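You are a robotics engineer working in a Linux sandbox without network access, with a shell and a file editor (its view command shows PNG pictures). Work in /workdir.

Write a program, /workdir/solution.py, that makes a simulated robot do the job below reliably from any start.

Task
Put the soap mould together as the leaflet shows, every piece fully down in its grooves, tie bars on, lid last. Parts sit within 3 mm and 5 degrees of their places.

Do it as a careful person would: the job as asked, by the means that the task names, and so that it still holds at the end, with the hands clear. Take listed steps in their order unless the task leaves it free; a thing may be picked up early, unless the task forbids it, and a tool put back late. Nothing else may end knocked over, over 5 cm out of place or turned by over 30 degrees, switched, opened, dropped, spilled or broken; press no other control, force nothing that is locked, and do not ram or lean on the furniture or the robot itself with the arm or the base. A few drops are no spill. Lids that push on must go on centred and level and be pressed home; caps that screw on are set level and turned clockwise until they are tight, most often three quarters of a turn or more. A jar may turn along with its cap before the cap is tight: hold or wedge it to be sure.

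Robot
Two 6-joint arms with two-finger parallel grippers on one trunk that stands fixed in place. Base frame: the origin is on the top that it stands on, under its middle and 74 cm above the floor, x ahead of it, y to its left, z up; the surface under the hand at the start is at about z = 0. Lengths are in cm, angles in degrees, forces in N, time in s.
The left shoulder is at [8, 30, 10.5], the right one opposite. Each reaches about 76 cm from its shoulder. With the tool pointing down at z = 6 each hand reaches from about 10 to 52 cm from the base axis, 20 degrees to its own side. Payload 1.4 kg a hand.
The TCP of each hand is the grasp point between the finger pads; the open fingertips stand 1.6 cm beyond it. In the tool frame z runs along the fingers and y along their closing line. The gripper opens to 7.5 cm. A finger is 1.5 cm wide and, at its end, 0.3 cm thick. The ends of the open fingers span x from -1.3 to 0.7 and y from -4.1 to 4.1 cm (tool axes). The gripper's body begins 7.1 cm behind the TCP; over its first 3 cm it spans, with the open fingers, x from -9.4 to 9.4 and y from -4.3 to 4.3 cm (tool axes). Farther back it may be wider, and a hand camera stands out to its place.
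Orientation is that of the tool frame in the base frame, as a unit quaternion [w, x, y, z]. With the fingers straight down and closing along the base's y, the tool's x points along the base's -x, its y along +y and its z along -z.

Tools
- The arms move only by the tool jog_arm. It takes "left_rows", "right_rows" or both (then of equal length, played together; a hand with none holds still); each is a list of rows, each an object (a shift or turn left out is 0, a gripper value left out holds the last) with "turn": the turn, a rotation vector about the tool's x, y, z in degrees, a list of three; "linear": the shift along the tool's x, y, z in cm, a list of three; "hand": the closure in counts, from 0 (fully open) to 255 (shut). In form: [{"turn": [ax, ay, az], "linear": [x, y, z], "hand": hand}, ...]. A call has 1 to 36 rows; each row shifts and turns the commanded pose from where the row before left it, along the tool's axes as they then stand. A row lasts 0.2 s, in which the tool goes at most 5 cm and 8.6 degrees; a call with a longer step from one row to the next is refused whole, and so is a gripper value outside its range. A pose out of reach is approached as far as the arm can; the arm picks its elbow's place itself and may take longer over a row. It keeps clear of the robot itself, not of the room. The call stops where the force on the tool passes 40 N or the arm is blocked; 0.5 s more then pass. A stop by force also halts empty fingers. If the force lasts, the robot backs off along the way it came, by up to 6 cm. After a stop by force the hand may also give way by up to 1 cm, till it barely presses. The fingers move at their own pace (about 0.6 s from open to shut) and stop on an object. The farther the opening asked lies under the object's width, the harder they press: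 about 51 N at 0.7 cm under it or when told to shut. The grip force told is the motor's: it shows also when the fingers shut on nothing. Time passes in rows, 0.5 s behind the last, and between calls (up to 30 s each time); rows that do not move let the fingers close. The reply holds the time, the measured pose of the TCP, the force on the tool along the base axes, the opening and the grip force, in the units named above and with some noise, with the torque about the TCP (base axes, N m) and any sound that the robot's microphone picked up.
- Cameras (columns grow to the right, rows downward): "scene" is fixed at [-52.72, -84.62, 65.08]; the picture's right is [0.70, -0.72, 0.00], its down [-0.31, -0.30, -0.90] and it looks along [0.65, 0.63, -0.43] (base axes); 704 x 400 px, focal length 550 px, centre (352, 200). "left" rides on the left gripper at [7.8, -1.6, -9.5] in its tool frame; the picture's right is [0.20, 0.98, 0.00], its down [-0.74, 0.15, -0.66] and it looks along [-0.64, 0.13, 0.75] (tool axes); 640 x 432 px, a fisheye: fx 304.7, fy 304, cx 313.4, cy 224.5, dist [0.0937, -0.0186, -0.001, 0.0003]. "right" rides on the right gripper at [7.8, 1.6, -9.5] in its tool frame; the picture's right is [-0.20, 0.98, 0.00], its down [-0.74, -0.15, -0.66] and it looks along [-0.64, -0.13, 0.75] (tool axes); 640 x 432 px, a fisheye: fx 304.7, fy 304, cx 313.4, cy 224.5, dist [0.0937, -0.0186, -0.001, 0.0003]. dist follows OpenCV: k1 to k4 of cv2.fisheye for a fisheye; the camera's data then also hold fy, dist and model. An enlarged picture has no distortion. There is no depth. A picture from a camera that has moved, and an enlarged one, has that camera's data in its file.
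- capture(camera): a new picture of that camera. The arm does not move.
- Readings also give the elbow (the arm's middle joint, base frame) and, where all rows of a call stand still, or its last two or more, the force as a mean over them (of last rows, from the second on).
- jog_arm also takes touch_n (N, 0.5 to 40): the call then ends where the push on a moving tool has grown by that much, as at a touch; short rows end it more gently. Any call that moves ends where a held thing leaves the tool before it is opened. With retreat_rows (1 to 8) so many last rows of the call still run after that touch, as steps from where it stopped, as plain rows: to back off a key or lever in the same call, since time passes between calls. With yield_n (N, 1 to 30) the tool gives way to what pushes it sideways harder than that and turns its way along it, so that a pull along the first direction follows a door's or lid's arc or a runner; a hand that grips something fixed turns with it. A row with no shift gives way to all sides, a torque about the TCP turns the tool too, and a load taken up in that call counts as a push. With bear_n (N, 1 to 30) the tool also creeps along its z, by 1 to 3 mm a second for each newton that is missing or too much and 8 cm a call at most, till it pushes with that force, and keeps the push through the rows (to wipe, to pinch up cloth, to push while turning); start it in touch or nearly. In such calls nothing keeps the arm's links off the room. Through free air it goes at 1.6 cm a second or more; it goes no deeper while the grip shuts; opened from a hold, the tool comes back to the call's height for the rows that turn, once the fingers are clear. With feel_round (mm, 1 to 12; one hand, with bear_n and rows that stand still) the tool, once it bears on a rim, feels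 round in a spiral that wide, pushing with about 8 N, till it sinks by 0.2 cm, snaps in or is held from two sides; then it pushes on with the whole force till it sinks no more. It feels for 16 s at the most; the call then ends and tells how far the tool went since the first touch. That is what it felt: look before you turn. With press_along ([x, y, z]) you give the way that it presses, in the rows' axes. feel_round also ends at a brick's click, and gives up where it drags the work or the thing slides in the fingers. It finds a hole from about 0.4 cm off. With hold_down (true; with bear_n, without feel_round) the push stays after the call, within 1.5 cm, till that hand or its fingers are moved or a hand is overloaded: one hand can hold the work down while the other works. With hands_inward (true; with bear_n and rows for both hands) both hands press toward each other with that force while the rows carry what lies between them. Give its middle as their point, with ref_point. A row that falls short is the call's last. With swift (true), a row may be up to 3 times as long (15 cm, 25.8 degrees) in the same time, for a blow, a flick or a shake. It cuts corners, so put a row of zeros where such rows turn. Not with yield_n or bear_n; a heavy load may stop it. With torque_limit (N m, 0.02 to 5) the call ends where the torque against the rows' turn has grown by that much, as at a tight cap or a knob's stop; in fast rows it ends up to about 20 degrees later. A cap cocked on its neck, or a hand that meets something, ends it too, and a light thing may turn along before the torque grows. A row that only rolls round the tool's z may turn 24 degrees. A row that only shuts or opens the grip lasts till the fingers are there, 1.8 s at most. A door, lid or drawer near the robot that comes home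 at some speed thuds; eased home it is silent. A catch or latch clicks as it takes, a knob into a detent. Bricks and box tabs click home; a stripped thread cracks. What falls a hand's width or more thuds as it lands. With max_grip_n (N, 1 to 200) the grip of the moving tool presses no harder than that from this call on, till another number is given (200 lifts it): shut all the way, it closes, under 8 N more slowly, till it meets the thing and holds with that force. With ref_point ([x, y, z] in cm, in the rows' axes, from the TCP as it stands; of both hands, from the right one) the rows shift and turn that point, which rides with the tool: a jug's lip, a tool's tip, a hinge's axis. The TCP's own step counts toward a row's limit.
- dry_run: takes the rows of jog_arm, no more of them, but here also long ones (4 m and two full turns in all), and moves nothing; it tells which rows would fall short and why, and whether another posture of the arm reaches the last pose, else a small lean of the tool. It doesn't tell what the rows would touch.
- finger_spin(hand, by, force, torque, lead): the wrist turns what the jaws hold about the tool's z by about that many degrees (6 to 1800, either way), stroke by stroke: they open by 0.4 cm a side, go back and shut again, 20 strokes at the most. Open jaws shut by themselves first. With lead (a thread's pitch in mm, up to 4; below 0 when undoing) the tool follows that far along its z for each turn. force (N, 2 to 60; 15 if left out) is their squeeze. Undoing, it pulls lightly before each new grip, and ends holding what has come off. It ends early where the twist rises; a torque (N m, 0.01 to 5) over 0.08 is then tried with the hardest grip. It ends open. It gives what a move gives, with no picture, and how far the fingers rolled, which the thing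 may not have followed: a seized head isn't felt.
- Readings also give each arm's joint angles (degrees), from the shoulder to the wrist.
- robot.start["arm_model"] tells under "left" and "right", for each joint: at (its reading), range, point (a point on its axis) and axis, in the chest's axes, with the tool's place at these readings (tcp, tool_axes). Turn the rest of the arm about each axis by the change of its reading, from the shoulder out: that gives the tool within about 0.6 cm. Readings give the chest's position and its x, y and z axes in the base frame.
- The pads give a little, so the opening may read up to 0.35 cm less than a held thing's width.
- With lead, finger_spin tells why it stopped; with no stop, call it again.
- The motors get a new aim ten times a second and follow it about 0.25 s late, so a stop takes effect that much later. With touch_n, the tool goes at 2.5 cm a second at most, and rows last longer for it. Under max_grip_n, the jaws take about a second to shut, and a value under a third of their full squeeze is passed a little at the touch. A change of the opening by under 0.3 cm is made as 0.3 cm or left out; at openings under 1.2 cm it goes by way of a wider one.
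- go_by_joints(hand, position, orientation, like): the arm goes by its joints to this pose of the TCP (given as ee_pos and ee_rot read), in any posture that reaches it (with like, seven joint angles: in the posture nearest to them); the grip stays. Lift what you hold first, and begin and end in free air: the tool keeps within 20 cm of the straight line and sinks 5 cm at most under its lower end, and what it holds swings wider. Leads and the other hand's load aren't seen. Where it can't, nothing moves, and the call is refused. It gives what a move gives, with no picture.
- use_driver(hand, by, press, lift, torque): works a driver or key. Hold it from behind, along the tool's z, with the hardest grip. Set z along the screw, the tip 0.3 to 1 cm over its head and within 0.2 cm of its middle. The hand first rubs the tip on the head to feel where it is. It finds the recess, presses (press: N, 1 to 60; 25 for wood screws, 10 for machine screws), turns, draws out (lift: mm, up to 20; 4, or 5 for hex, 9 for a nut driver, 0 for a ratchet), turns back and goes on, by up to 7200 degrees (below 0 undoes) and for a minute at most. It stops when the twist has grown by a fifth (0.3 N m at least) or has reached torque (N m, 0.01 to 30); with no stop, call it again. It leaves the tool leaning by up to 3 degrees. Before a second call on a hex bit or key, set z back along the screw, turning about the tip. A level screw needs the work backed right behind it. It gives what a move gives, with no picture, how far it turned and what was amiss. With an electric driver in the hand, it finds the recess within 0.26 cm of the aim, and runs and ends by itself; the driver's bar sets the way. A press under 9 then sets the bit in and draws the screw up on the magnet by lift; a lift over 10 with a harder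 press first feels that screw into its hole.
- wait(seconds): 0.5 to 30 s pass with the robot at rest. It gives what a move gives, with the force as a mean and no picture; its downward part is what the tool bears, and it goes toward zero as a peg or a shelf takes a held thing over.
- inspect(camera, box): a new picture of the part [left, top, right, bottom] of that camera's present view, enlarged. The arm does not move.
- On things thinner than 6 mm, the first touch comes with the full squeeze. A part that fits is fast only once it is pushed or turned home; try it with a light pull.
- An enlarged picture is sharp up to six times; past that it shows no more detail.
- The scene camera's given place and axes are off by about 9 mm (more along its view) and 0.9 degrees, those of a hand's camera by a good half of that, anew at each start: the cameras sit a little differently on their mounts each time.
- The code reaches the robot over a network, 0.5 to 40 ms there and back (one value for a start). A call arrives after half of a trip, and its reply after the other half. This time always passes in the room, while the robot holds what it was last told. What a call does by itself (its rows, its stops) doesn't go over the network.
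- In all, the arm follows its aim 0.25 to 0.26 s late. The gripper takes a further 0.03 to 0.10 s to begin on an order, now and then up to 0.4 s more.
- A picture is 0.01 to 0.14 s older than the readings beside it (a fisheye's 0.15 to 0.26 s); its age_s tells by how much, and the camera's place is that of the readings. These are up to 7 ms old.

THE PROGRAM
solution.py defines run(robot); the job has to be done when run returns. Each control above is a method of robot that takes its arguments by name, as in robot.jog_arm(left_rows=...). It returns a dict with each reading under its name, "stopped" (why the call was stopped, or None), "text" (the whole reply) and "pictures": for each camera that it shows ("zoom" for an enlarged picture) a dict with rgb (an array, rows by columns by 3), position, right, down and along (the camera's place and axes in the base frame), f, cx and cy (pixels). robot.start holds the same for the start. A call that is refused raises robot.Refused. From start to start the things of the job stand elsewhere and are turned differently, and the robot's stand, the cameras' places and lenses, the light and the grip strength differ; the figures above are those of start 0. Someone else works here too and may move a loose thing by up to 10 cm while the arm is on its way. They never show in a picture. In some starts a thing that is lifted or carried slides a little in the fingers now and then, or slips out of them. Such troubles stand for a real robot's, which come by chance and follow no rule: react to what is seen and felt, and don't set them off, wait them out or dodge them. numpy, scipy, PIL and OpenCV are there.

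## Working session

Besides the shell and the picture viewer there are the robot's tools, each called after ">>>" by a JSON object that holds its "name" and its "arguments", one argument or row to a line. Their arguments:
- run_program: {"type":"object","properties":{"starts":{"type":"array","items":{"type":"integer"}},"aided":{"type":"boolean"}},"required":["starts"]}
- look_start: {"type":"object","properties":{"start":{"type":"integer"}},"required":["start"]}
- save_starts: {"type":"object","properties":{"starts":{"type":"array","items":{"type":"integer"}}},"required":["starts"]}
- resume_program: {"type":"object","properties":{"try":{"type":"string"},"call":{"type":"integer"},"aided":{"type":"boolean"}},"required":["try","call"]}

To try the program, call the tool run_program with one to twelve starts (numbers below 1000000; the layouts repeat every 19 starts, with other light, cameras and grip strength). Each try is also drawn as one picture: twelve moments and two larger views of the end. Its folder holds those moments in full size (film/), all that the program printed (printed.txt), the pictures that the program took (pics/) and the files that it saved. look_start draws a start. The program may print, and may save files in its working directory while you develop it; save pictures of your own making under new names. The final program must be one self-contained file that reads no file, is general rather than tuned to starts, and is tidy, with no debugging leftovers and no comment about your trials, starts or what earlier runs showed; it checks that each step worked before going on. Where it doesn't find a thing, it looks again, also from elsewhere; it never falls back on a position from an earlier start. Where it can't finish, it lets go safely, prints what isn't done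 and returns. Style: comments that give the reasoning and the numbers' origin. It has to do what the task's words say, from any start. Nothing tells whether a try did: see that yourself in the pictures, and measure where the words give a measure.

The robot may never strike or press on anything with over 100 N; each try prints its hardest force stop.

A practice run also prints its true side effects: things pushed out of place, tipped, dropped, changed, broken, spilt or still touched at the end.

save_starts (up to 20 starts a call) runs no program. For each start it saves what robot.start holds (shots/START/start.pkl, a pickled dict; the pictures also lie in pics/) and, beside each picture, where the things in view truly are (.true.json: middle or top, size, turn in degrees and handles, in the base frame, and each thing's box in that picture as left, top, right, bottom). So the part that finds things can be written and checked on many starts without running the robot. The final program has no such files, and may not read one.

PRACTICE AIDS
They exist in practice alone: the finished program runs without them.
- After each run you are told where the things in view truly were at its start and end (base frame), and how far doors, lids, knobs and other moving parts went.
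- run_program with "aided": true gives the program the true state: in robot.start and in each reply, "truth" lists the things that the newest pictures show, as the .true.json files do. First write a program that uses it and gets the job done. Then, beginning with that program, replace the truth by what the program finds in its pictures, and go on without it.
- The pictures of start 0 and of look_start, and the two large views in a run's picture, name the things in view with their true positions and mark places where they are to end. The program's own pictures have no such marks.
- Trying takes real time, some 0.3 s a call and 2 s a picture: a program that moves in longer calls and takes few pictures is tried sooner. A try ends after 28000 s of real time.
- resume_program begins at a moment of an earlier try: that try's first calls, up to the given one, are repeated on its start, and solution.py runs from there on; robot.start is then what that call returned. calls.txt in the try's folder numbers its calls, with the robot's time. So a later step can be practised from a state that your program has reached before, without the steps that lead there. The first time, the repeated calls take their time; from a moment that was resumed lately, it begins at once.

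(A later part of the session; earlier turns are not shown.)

```bash
cd /workdir; cat > dev/prelid.py <<'EOF'
import sys,glob,os,json,numpy as np
from PIL import Image,ImageDraw
out=sys.argv[1]; runs=sys.argv[2:]
tiles=[]
for run in runs:
    fs=sorted((int(os.path.basename(f).split('_')[0]),os.path.basename(f).split('_')[1][:-4],f) for f in glob.glob(f'runs/{run}/pics/*.png'))
    fs=[f for f in fs if f[1] in('left','right')]
    # end of the longest stretch of right-hand pictures that is followed by left ones
    best=None; n=0
    for a,b in zip(fs,fs[1:]):
        n=n+1 if a[1]=='right' else 0
        if a[1]=='right' and b[1]=='left' and n>10: best=a
    # first watcher picture after that
    w=[f for f in fs if f[0]>best[0] and f[1]=='right'][0]
    for f in (best,):
        im=Image.open(f[2]).convert('RGB'); ImageDraw.Draw(im).text((8,8),f'{run} {f[0]}',fill=(255,255,0)); tiles.append(im)
W,H=tiles[0].size; c=2; r=(len(tiles)+c-1)//c
M=Image.new('RGB',(c*W,r*H))
for k,t in enumerate(tiles): M.paste(t,((k%c)*W,(k//c)*H))
M.save(out)
EOF
python3 dev/prelid.py /tmp/pl_a.png 056_start23{2,3,4,5,6,7}; python3 dev/prelid.py /tmp/pl_b.png 056_start23{8,9} 056_start24{0,1,2,3}
```

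```text
(no output)
```

View /tmp/pl_a.png

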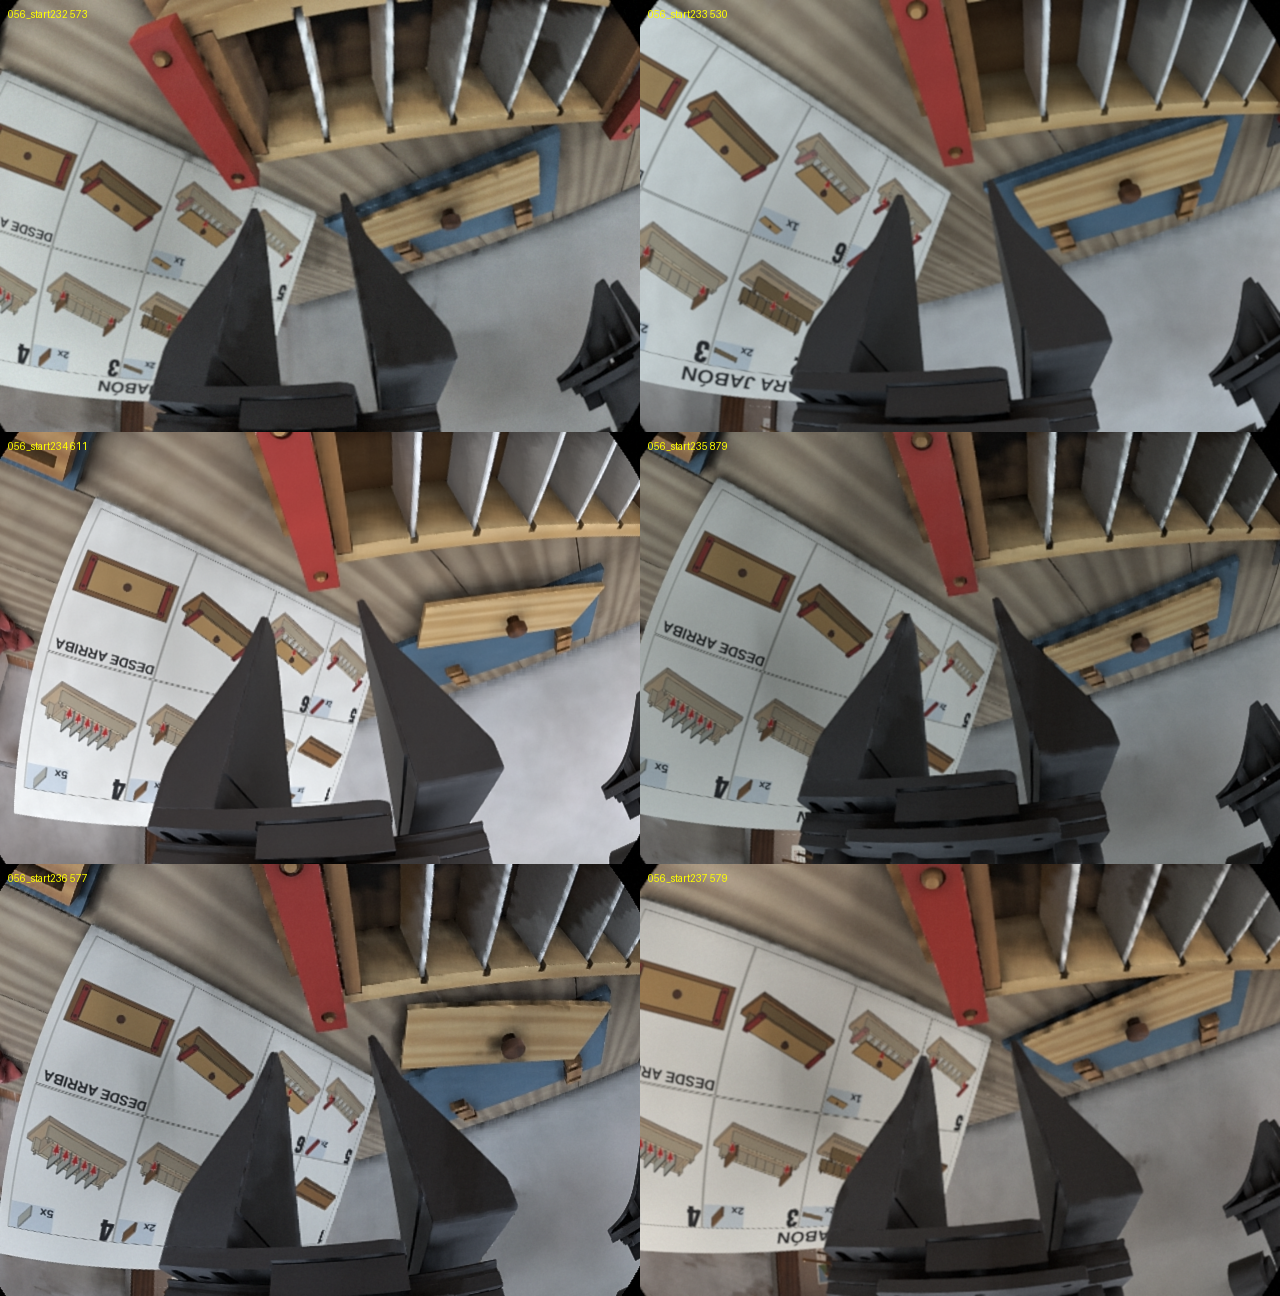

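View /tmp/pl_b.png

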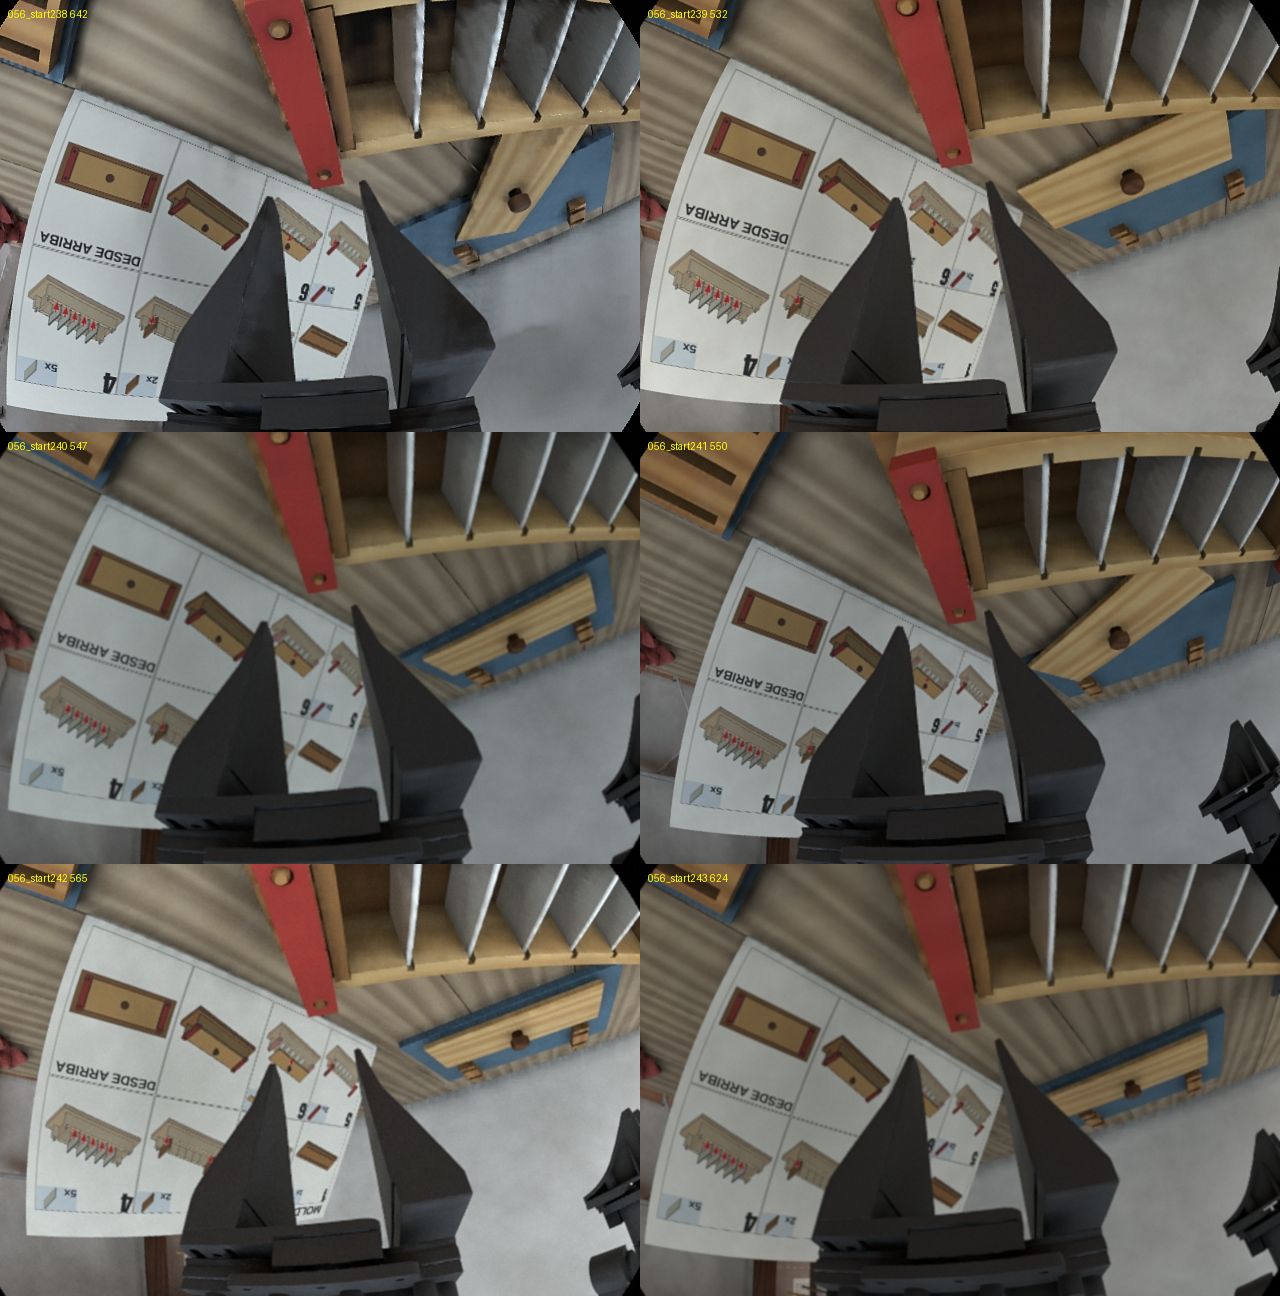

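```bash
cd /workdir; cat > dev/prelid2.py <<'EOF'
import sys,glob,os,json,numpy as np
from PIL import Image,ImageDraw
out=sys.argv[1]; runs=sys.argv[2:]
tiles=[]
for run in runs:
    fs=sorted((int(os.path.basename(f).split('_')[0]),os.path.basename(f).split('_')[1][:-4],f) for f in glob.glob(f'runs/{run}/pics/*.png'))
    fs=[f for f in fs if f[1] in('left','right')]
    best=None; n=0
    for a,b in zip(fs,fs[1:]):
        n=n+1 if a[1]=='right' else 0
        if a[1]=='right' and b[1]=='left' and n>10: best=a
    w=[f for f in fs if f[0]>best[0] and f[1]=='right']
    for f in (w[0],w[-1]):
        im=Image.open(f[2]).convert('RGB').crop((60,0,600,260)).rotate(180); ImageDraw.Draw(im).text((8,8),f'{run} {f[0]}',fill=(255,255,0)); tiles.append(im)
W,H=tiles[0].size; c=2; r=(len(tiles)+c-1)//c
M=Image.new('RGB',(c*W,r*H))
for k,t in enumerate(tiles): M.paste(t,((k%c)*W,(k//c)*H))
M.save(out)
EOF
python3 dev/prelid2.py /tmp/pl_c.png 056_start23{2,3,4,5,6,7}; python3 dev/prelid2.py /tmp/pl_d.png 056_start23{8,9} 056_start24{0,1,2,3}
python3 - <<'EOF'
# offsets of the end truth from the places on the base, from the reply's numbers
import numpy as np
D={232:((28.1,6.3,147),(28.2,6.1,-33),[(30.8,10.4),(25.4,2.1)],[(41.0,-2.0),(15.2,14.5)]),
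233:((27.8,6.1,-27),(27.7,6.0,-27),[(30.1,10.5),(25.5,1.6)],[(14.1,12.9),(41.4,-.9)]),
234:((27.8,5.8,-34),(27.8,5.7,-34),[(30.6,9.8),(25.0,1.7)],[(15.1,14.4),(40.4,-2.8)]),
235:((26.9,6.6,151),(26.9,6.5,-29),[(29.4,10.9),(24.4,2.3)],[(40.2,-.9),(13.5,14.1)]),
236:((27.7,5.6,148),(27.7,5.5,149),[(30.4,9.8),(25.1,1.3)],[(14.7,13.6),(40.8,-2.4)]),
237:((27.7,3.4,-33),(27.7,3.3,147),[(30.4,7.5),(25.0,-.7)],[(14.8,11.8),(40.5,-4.9)]),
238:((28.3,4.0,143),(28.3,3.9,143),[(31.3,7.9),(25.3,.1)],[(40.5,-5.1),(16.0,13.2)]),
239:((29.5,6.0,146),(29.3,6.1,147),[(32.2,10.1),(26.7,1.9)],[(42.1,-2.4),(16.8,14.5)]),
240:((28.6,5.8,-34),(28.5,5.8,-33),[(31.4,9.9),(25.7,1.7)],[(15.9,14.3),(41.2,-2.7)]),
241:((26.2,3.0,150),(26.2,2.9,150),[(28.7,7.3),(23.6,-1.2)],[(12.9,10.7),(39.4,-4.6)]),
242:((28.4,5.9,-33),(28.5,5.8,-33),[(31.2,10.0),(25.7,1.8)],[(15.7,14.3),(41.2,-2.4)]),
243:((26.5,8.2,-28),(26.6,8.1,-28),[(28.9,12.5),(24.1,3.8)],[(40.0,.9),(13.1,15.4)])}
for s,(b,l,S,T) in D.items():
    a=np.radians(b[2]); R=np.array([[np.cos(a),np.sin(a)],[-np.sin(a),np.cos(a)]]); f=lambda p:np.abs(R@(np.array(p[:2])-b[:2]))
    print(s,'lid %.2f'%np.linalg.norm(f(l)),'sides',[round(float(np.linalg.norm(f(p)-(0,4.95))),2) for p in S],'ties',[round(float(np.linalg.norm(f(p)-(15.3,0))),2) for p in T])
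EOF
```

```text
232 lid 0.22 sides [0.05, 0.05] ties [0.08, 0.15]
233 lid 0.14 sides [0.05, 0.1] ties [0.16, 0.06]
234 lid 0.10 sides [0.11, 0.03] ties [0.05, 0.1]
235 lid 0.10 sides [0.1, 0.1] ties [0.12, 0.08]
236 lid 0.10 sides [0.08, 0.1] ties [0.11, 0.16]
237 lid 0.10 sides [0.05, 0.05] ties [0.1, 0.05]
238 lid 0.10 sides [0.06, 0.06] ties [0.11, 0.08]
239 lid 0.22 sides [0.07, 0.03] ties [0.18, 0.06]
240 lid 0.10 sides [0.03, 0.13] ties [0.06, 0.1]
241 lid 0.10 sides [0.03, 0.15] ties [0.07, 0.07]
242 lid 0.14 sides [0.12, 0.05] ties [0.15, 0.05]
243 lid 0.14 sides [0.1, 0.08] ties [0.12, 0.11]
```

View /tmp/pl_c.png

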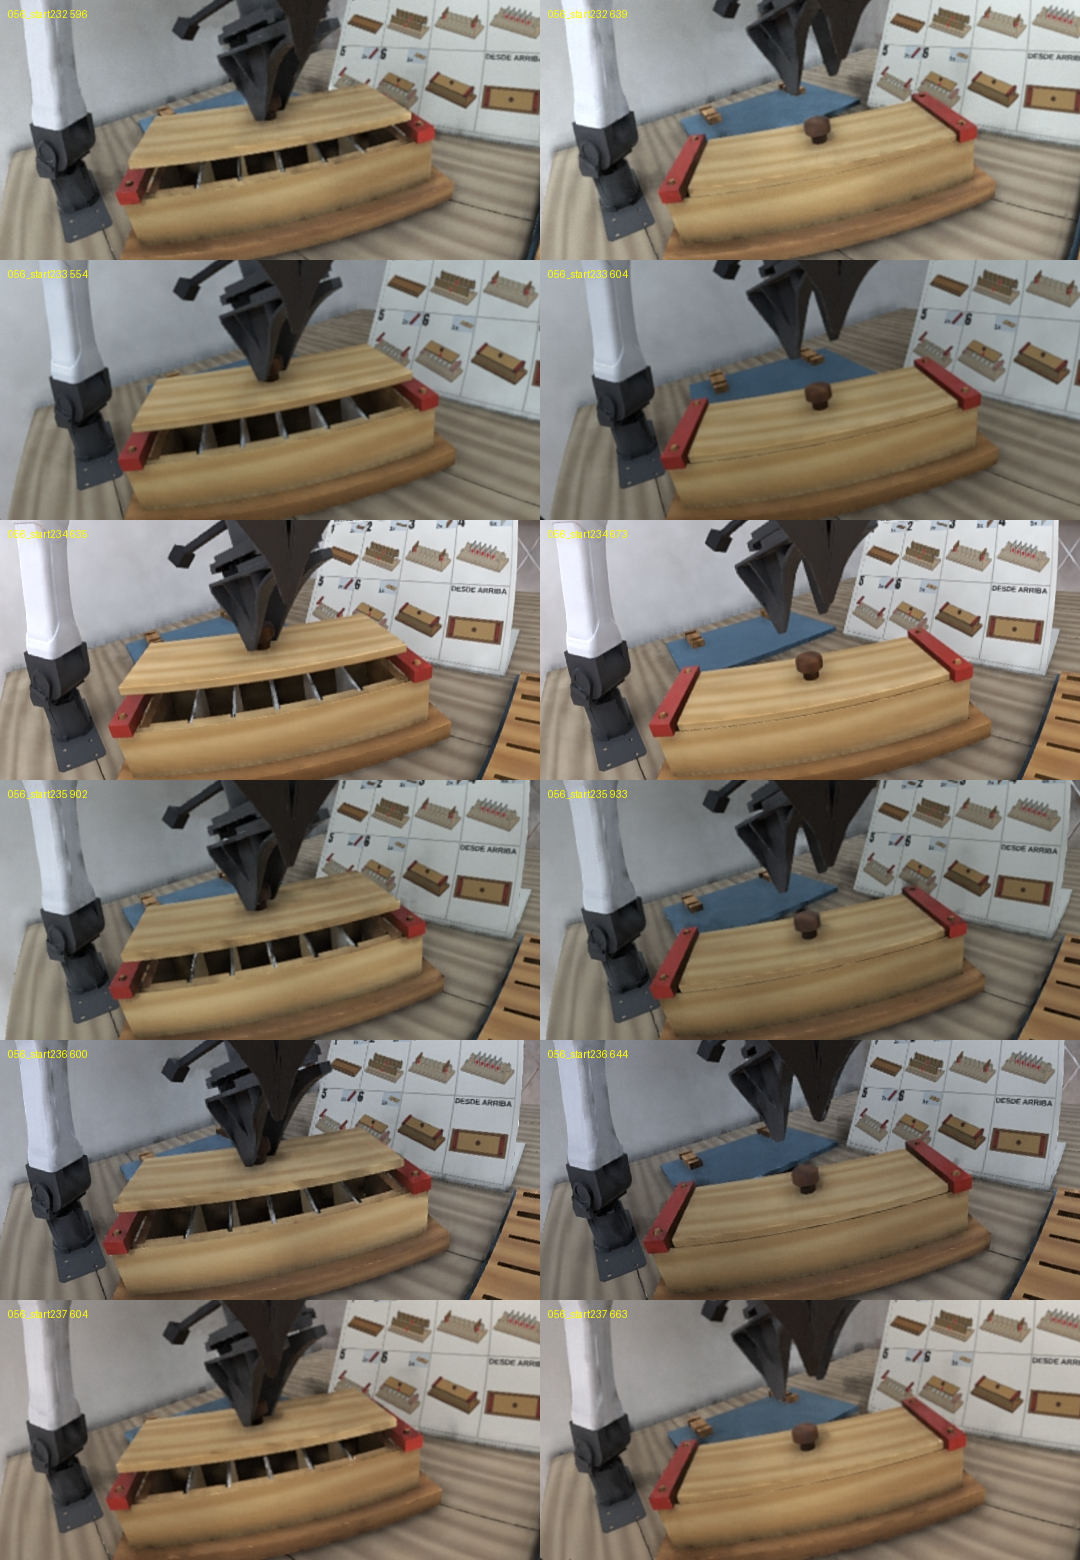

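View /tmp/pl_d.png

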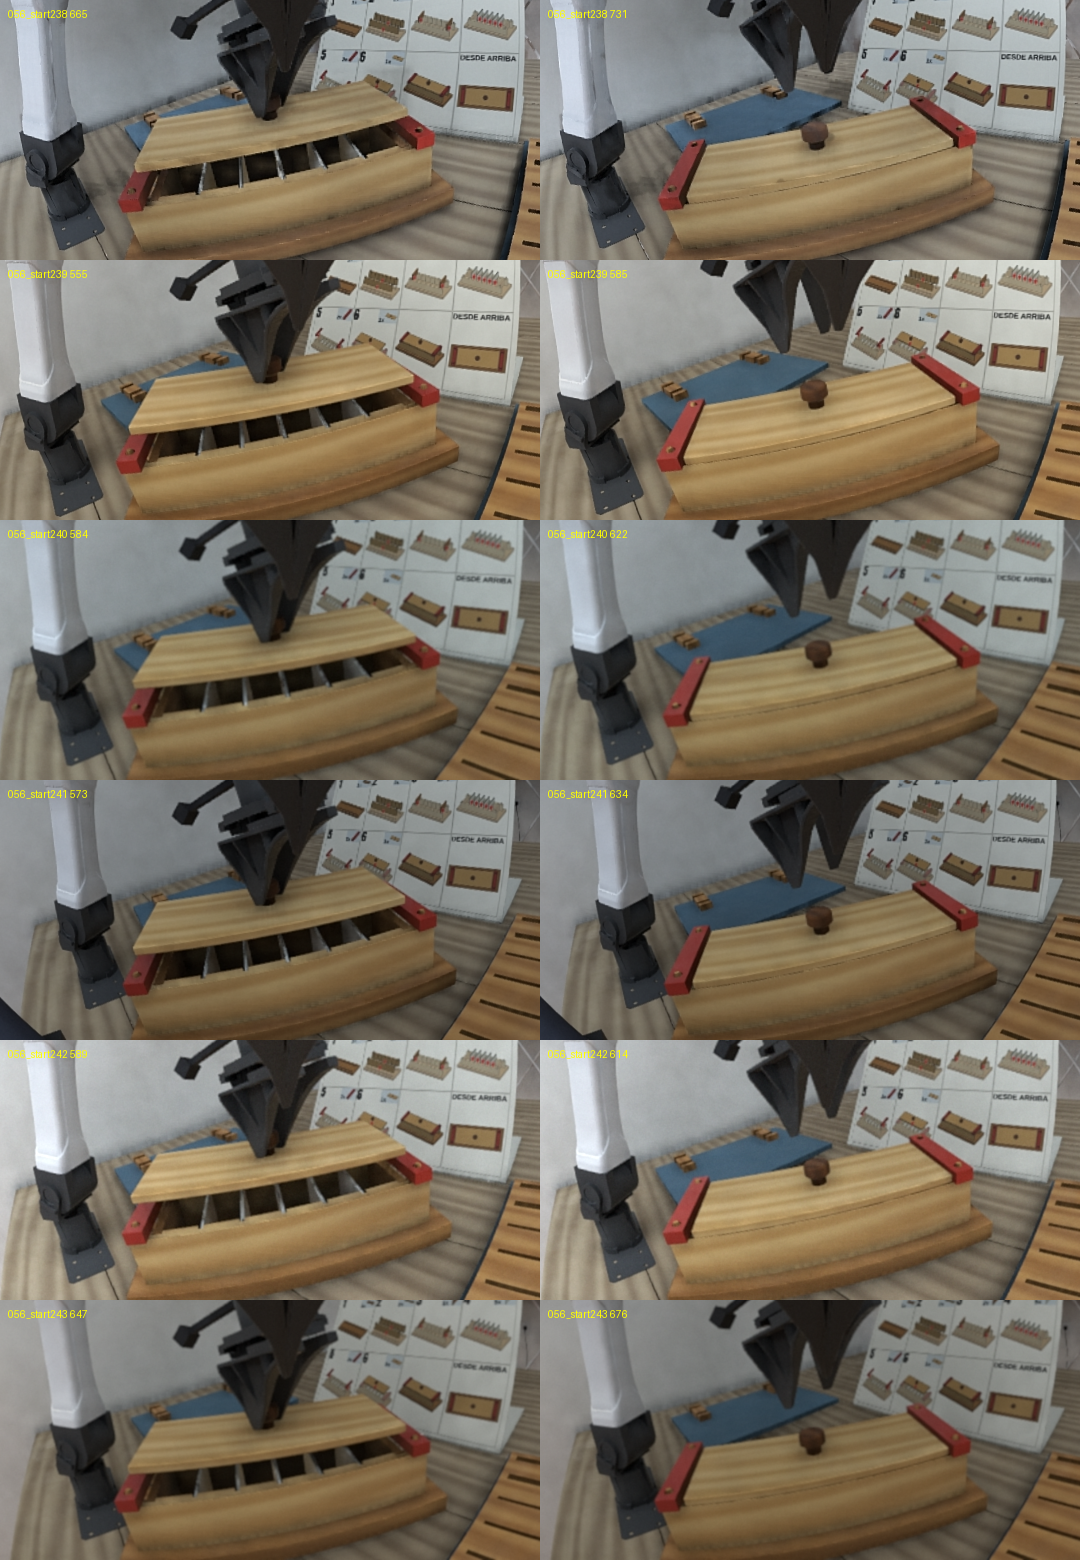

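```bash
cd /workdir; cmp solution.py old/final_b.py && echo "solution.py is the tested file"; for d in runs/049_* runs/050_* runs/055_*; do t=$(grep -E "Trying|Stopped|could not" $d/printed.txt | sort | uniq -c | tr -s ' ' | tr '\n' '|'); [ -n "$t" ] && echo "$d: $t"; done; ls runs | grep -E "^04[5-8]"; for d in runs/*_start5; do echo "$d: $(tail -1 $d/printed.txt 2>/dev/null | cut -c1-150)"; done
```

```text
solution.py is the tested file
runs/049_start210:  1 Trying again: the end board met something before it was lined up|
runs/050_start213:  1 Stopped: the divider could not be put in. Not done: divider, divider, divider, divider, divider, tie bar, tie bar, clearing the right hand, lid, clearing the left hand, clearing the right hand| 5 Trying again: the divider met something before it was lined up|
runs/050_start214:  1 Trying again: the end board slipped out| 1 Trying again: the side slipped out|
runs/055_start225:  1 Trying again: the side slipped out|
runs/055_start230:  1 Trying again: the side slipped out|
045_start119
046_start119
047_start119
048_start101
048_start133
048_start134
048_start135
048_start136
048_start137
048_start138
048_start140
048_start141
048_start142
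048_start143
048_start144
runs/004_start5: 4.15 times; it has an f, cx and cy of its own {'position': array([ 18.93, -45.33,  16.01]), 'right': array([0.5259, 0.8499, 0.032 ]), 'down': array([ 
runs/007_start5: Refused: row 2 steps farther than a row can; nothing moved
runs/023_start5: 
runs/024_start5: B(27,5,-27) s+39 s+26 e++35 e++42 d++35 d++36 d++39 d++40 d++42 t+35 t+29 l+29
```

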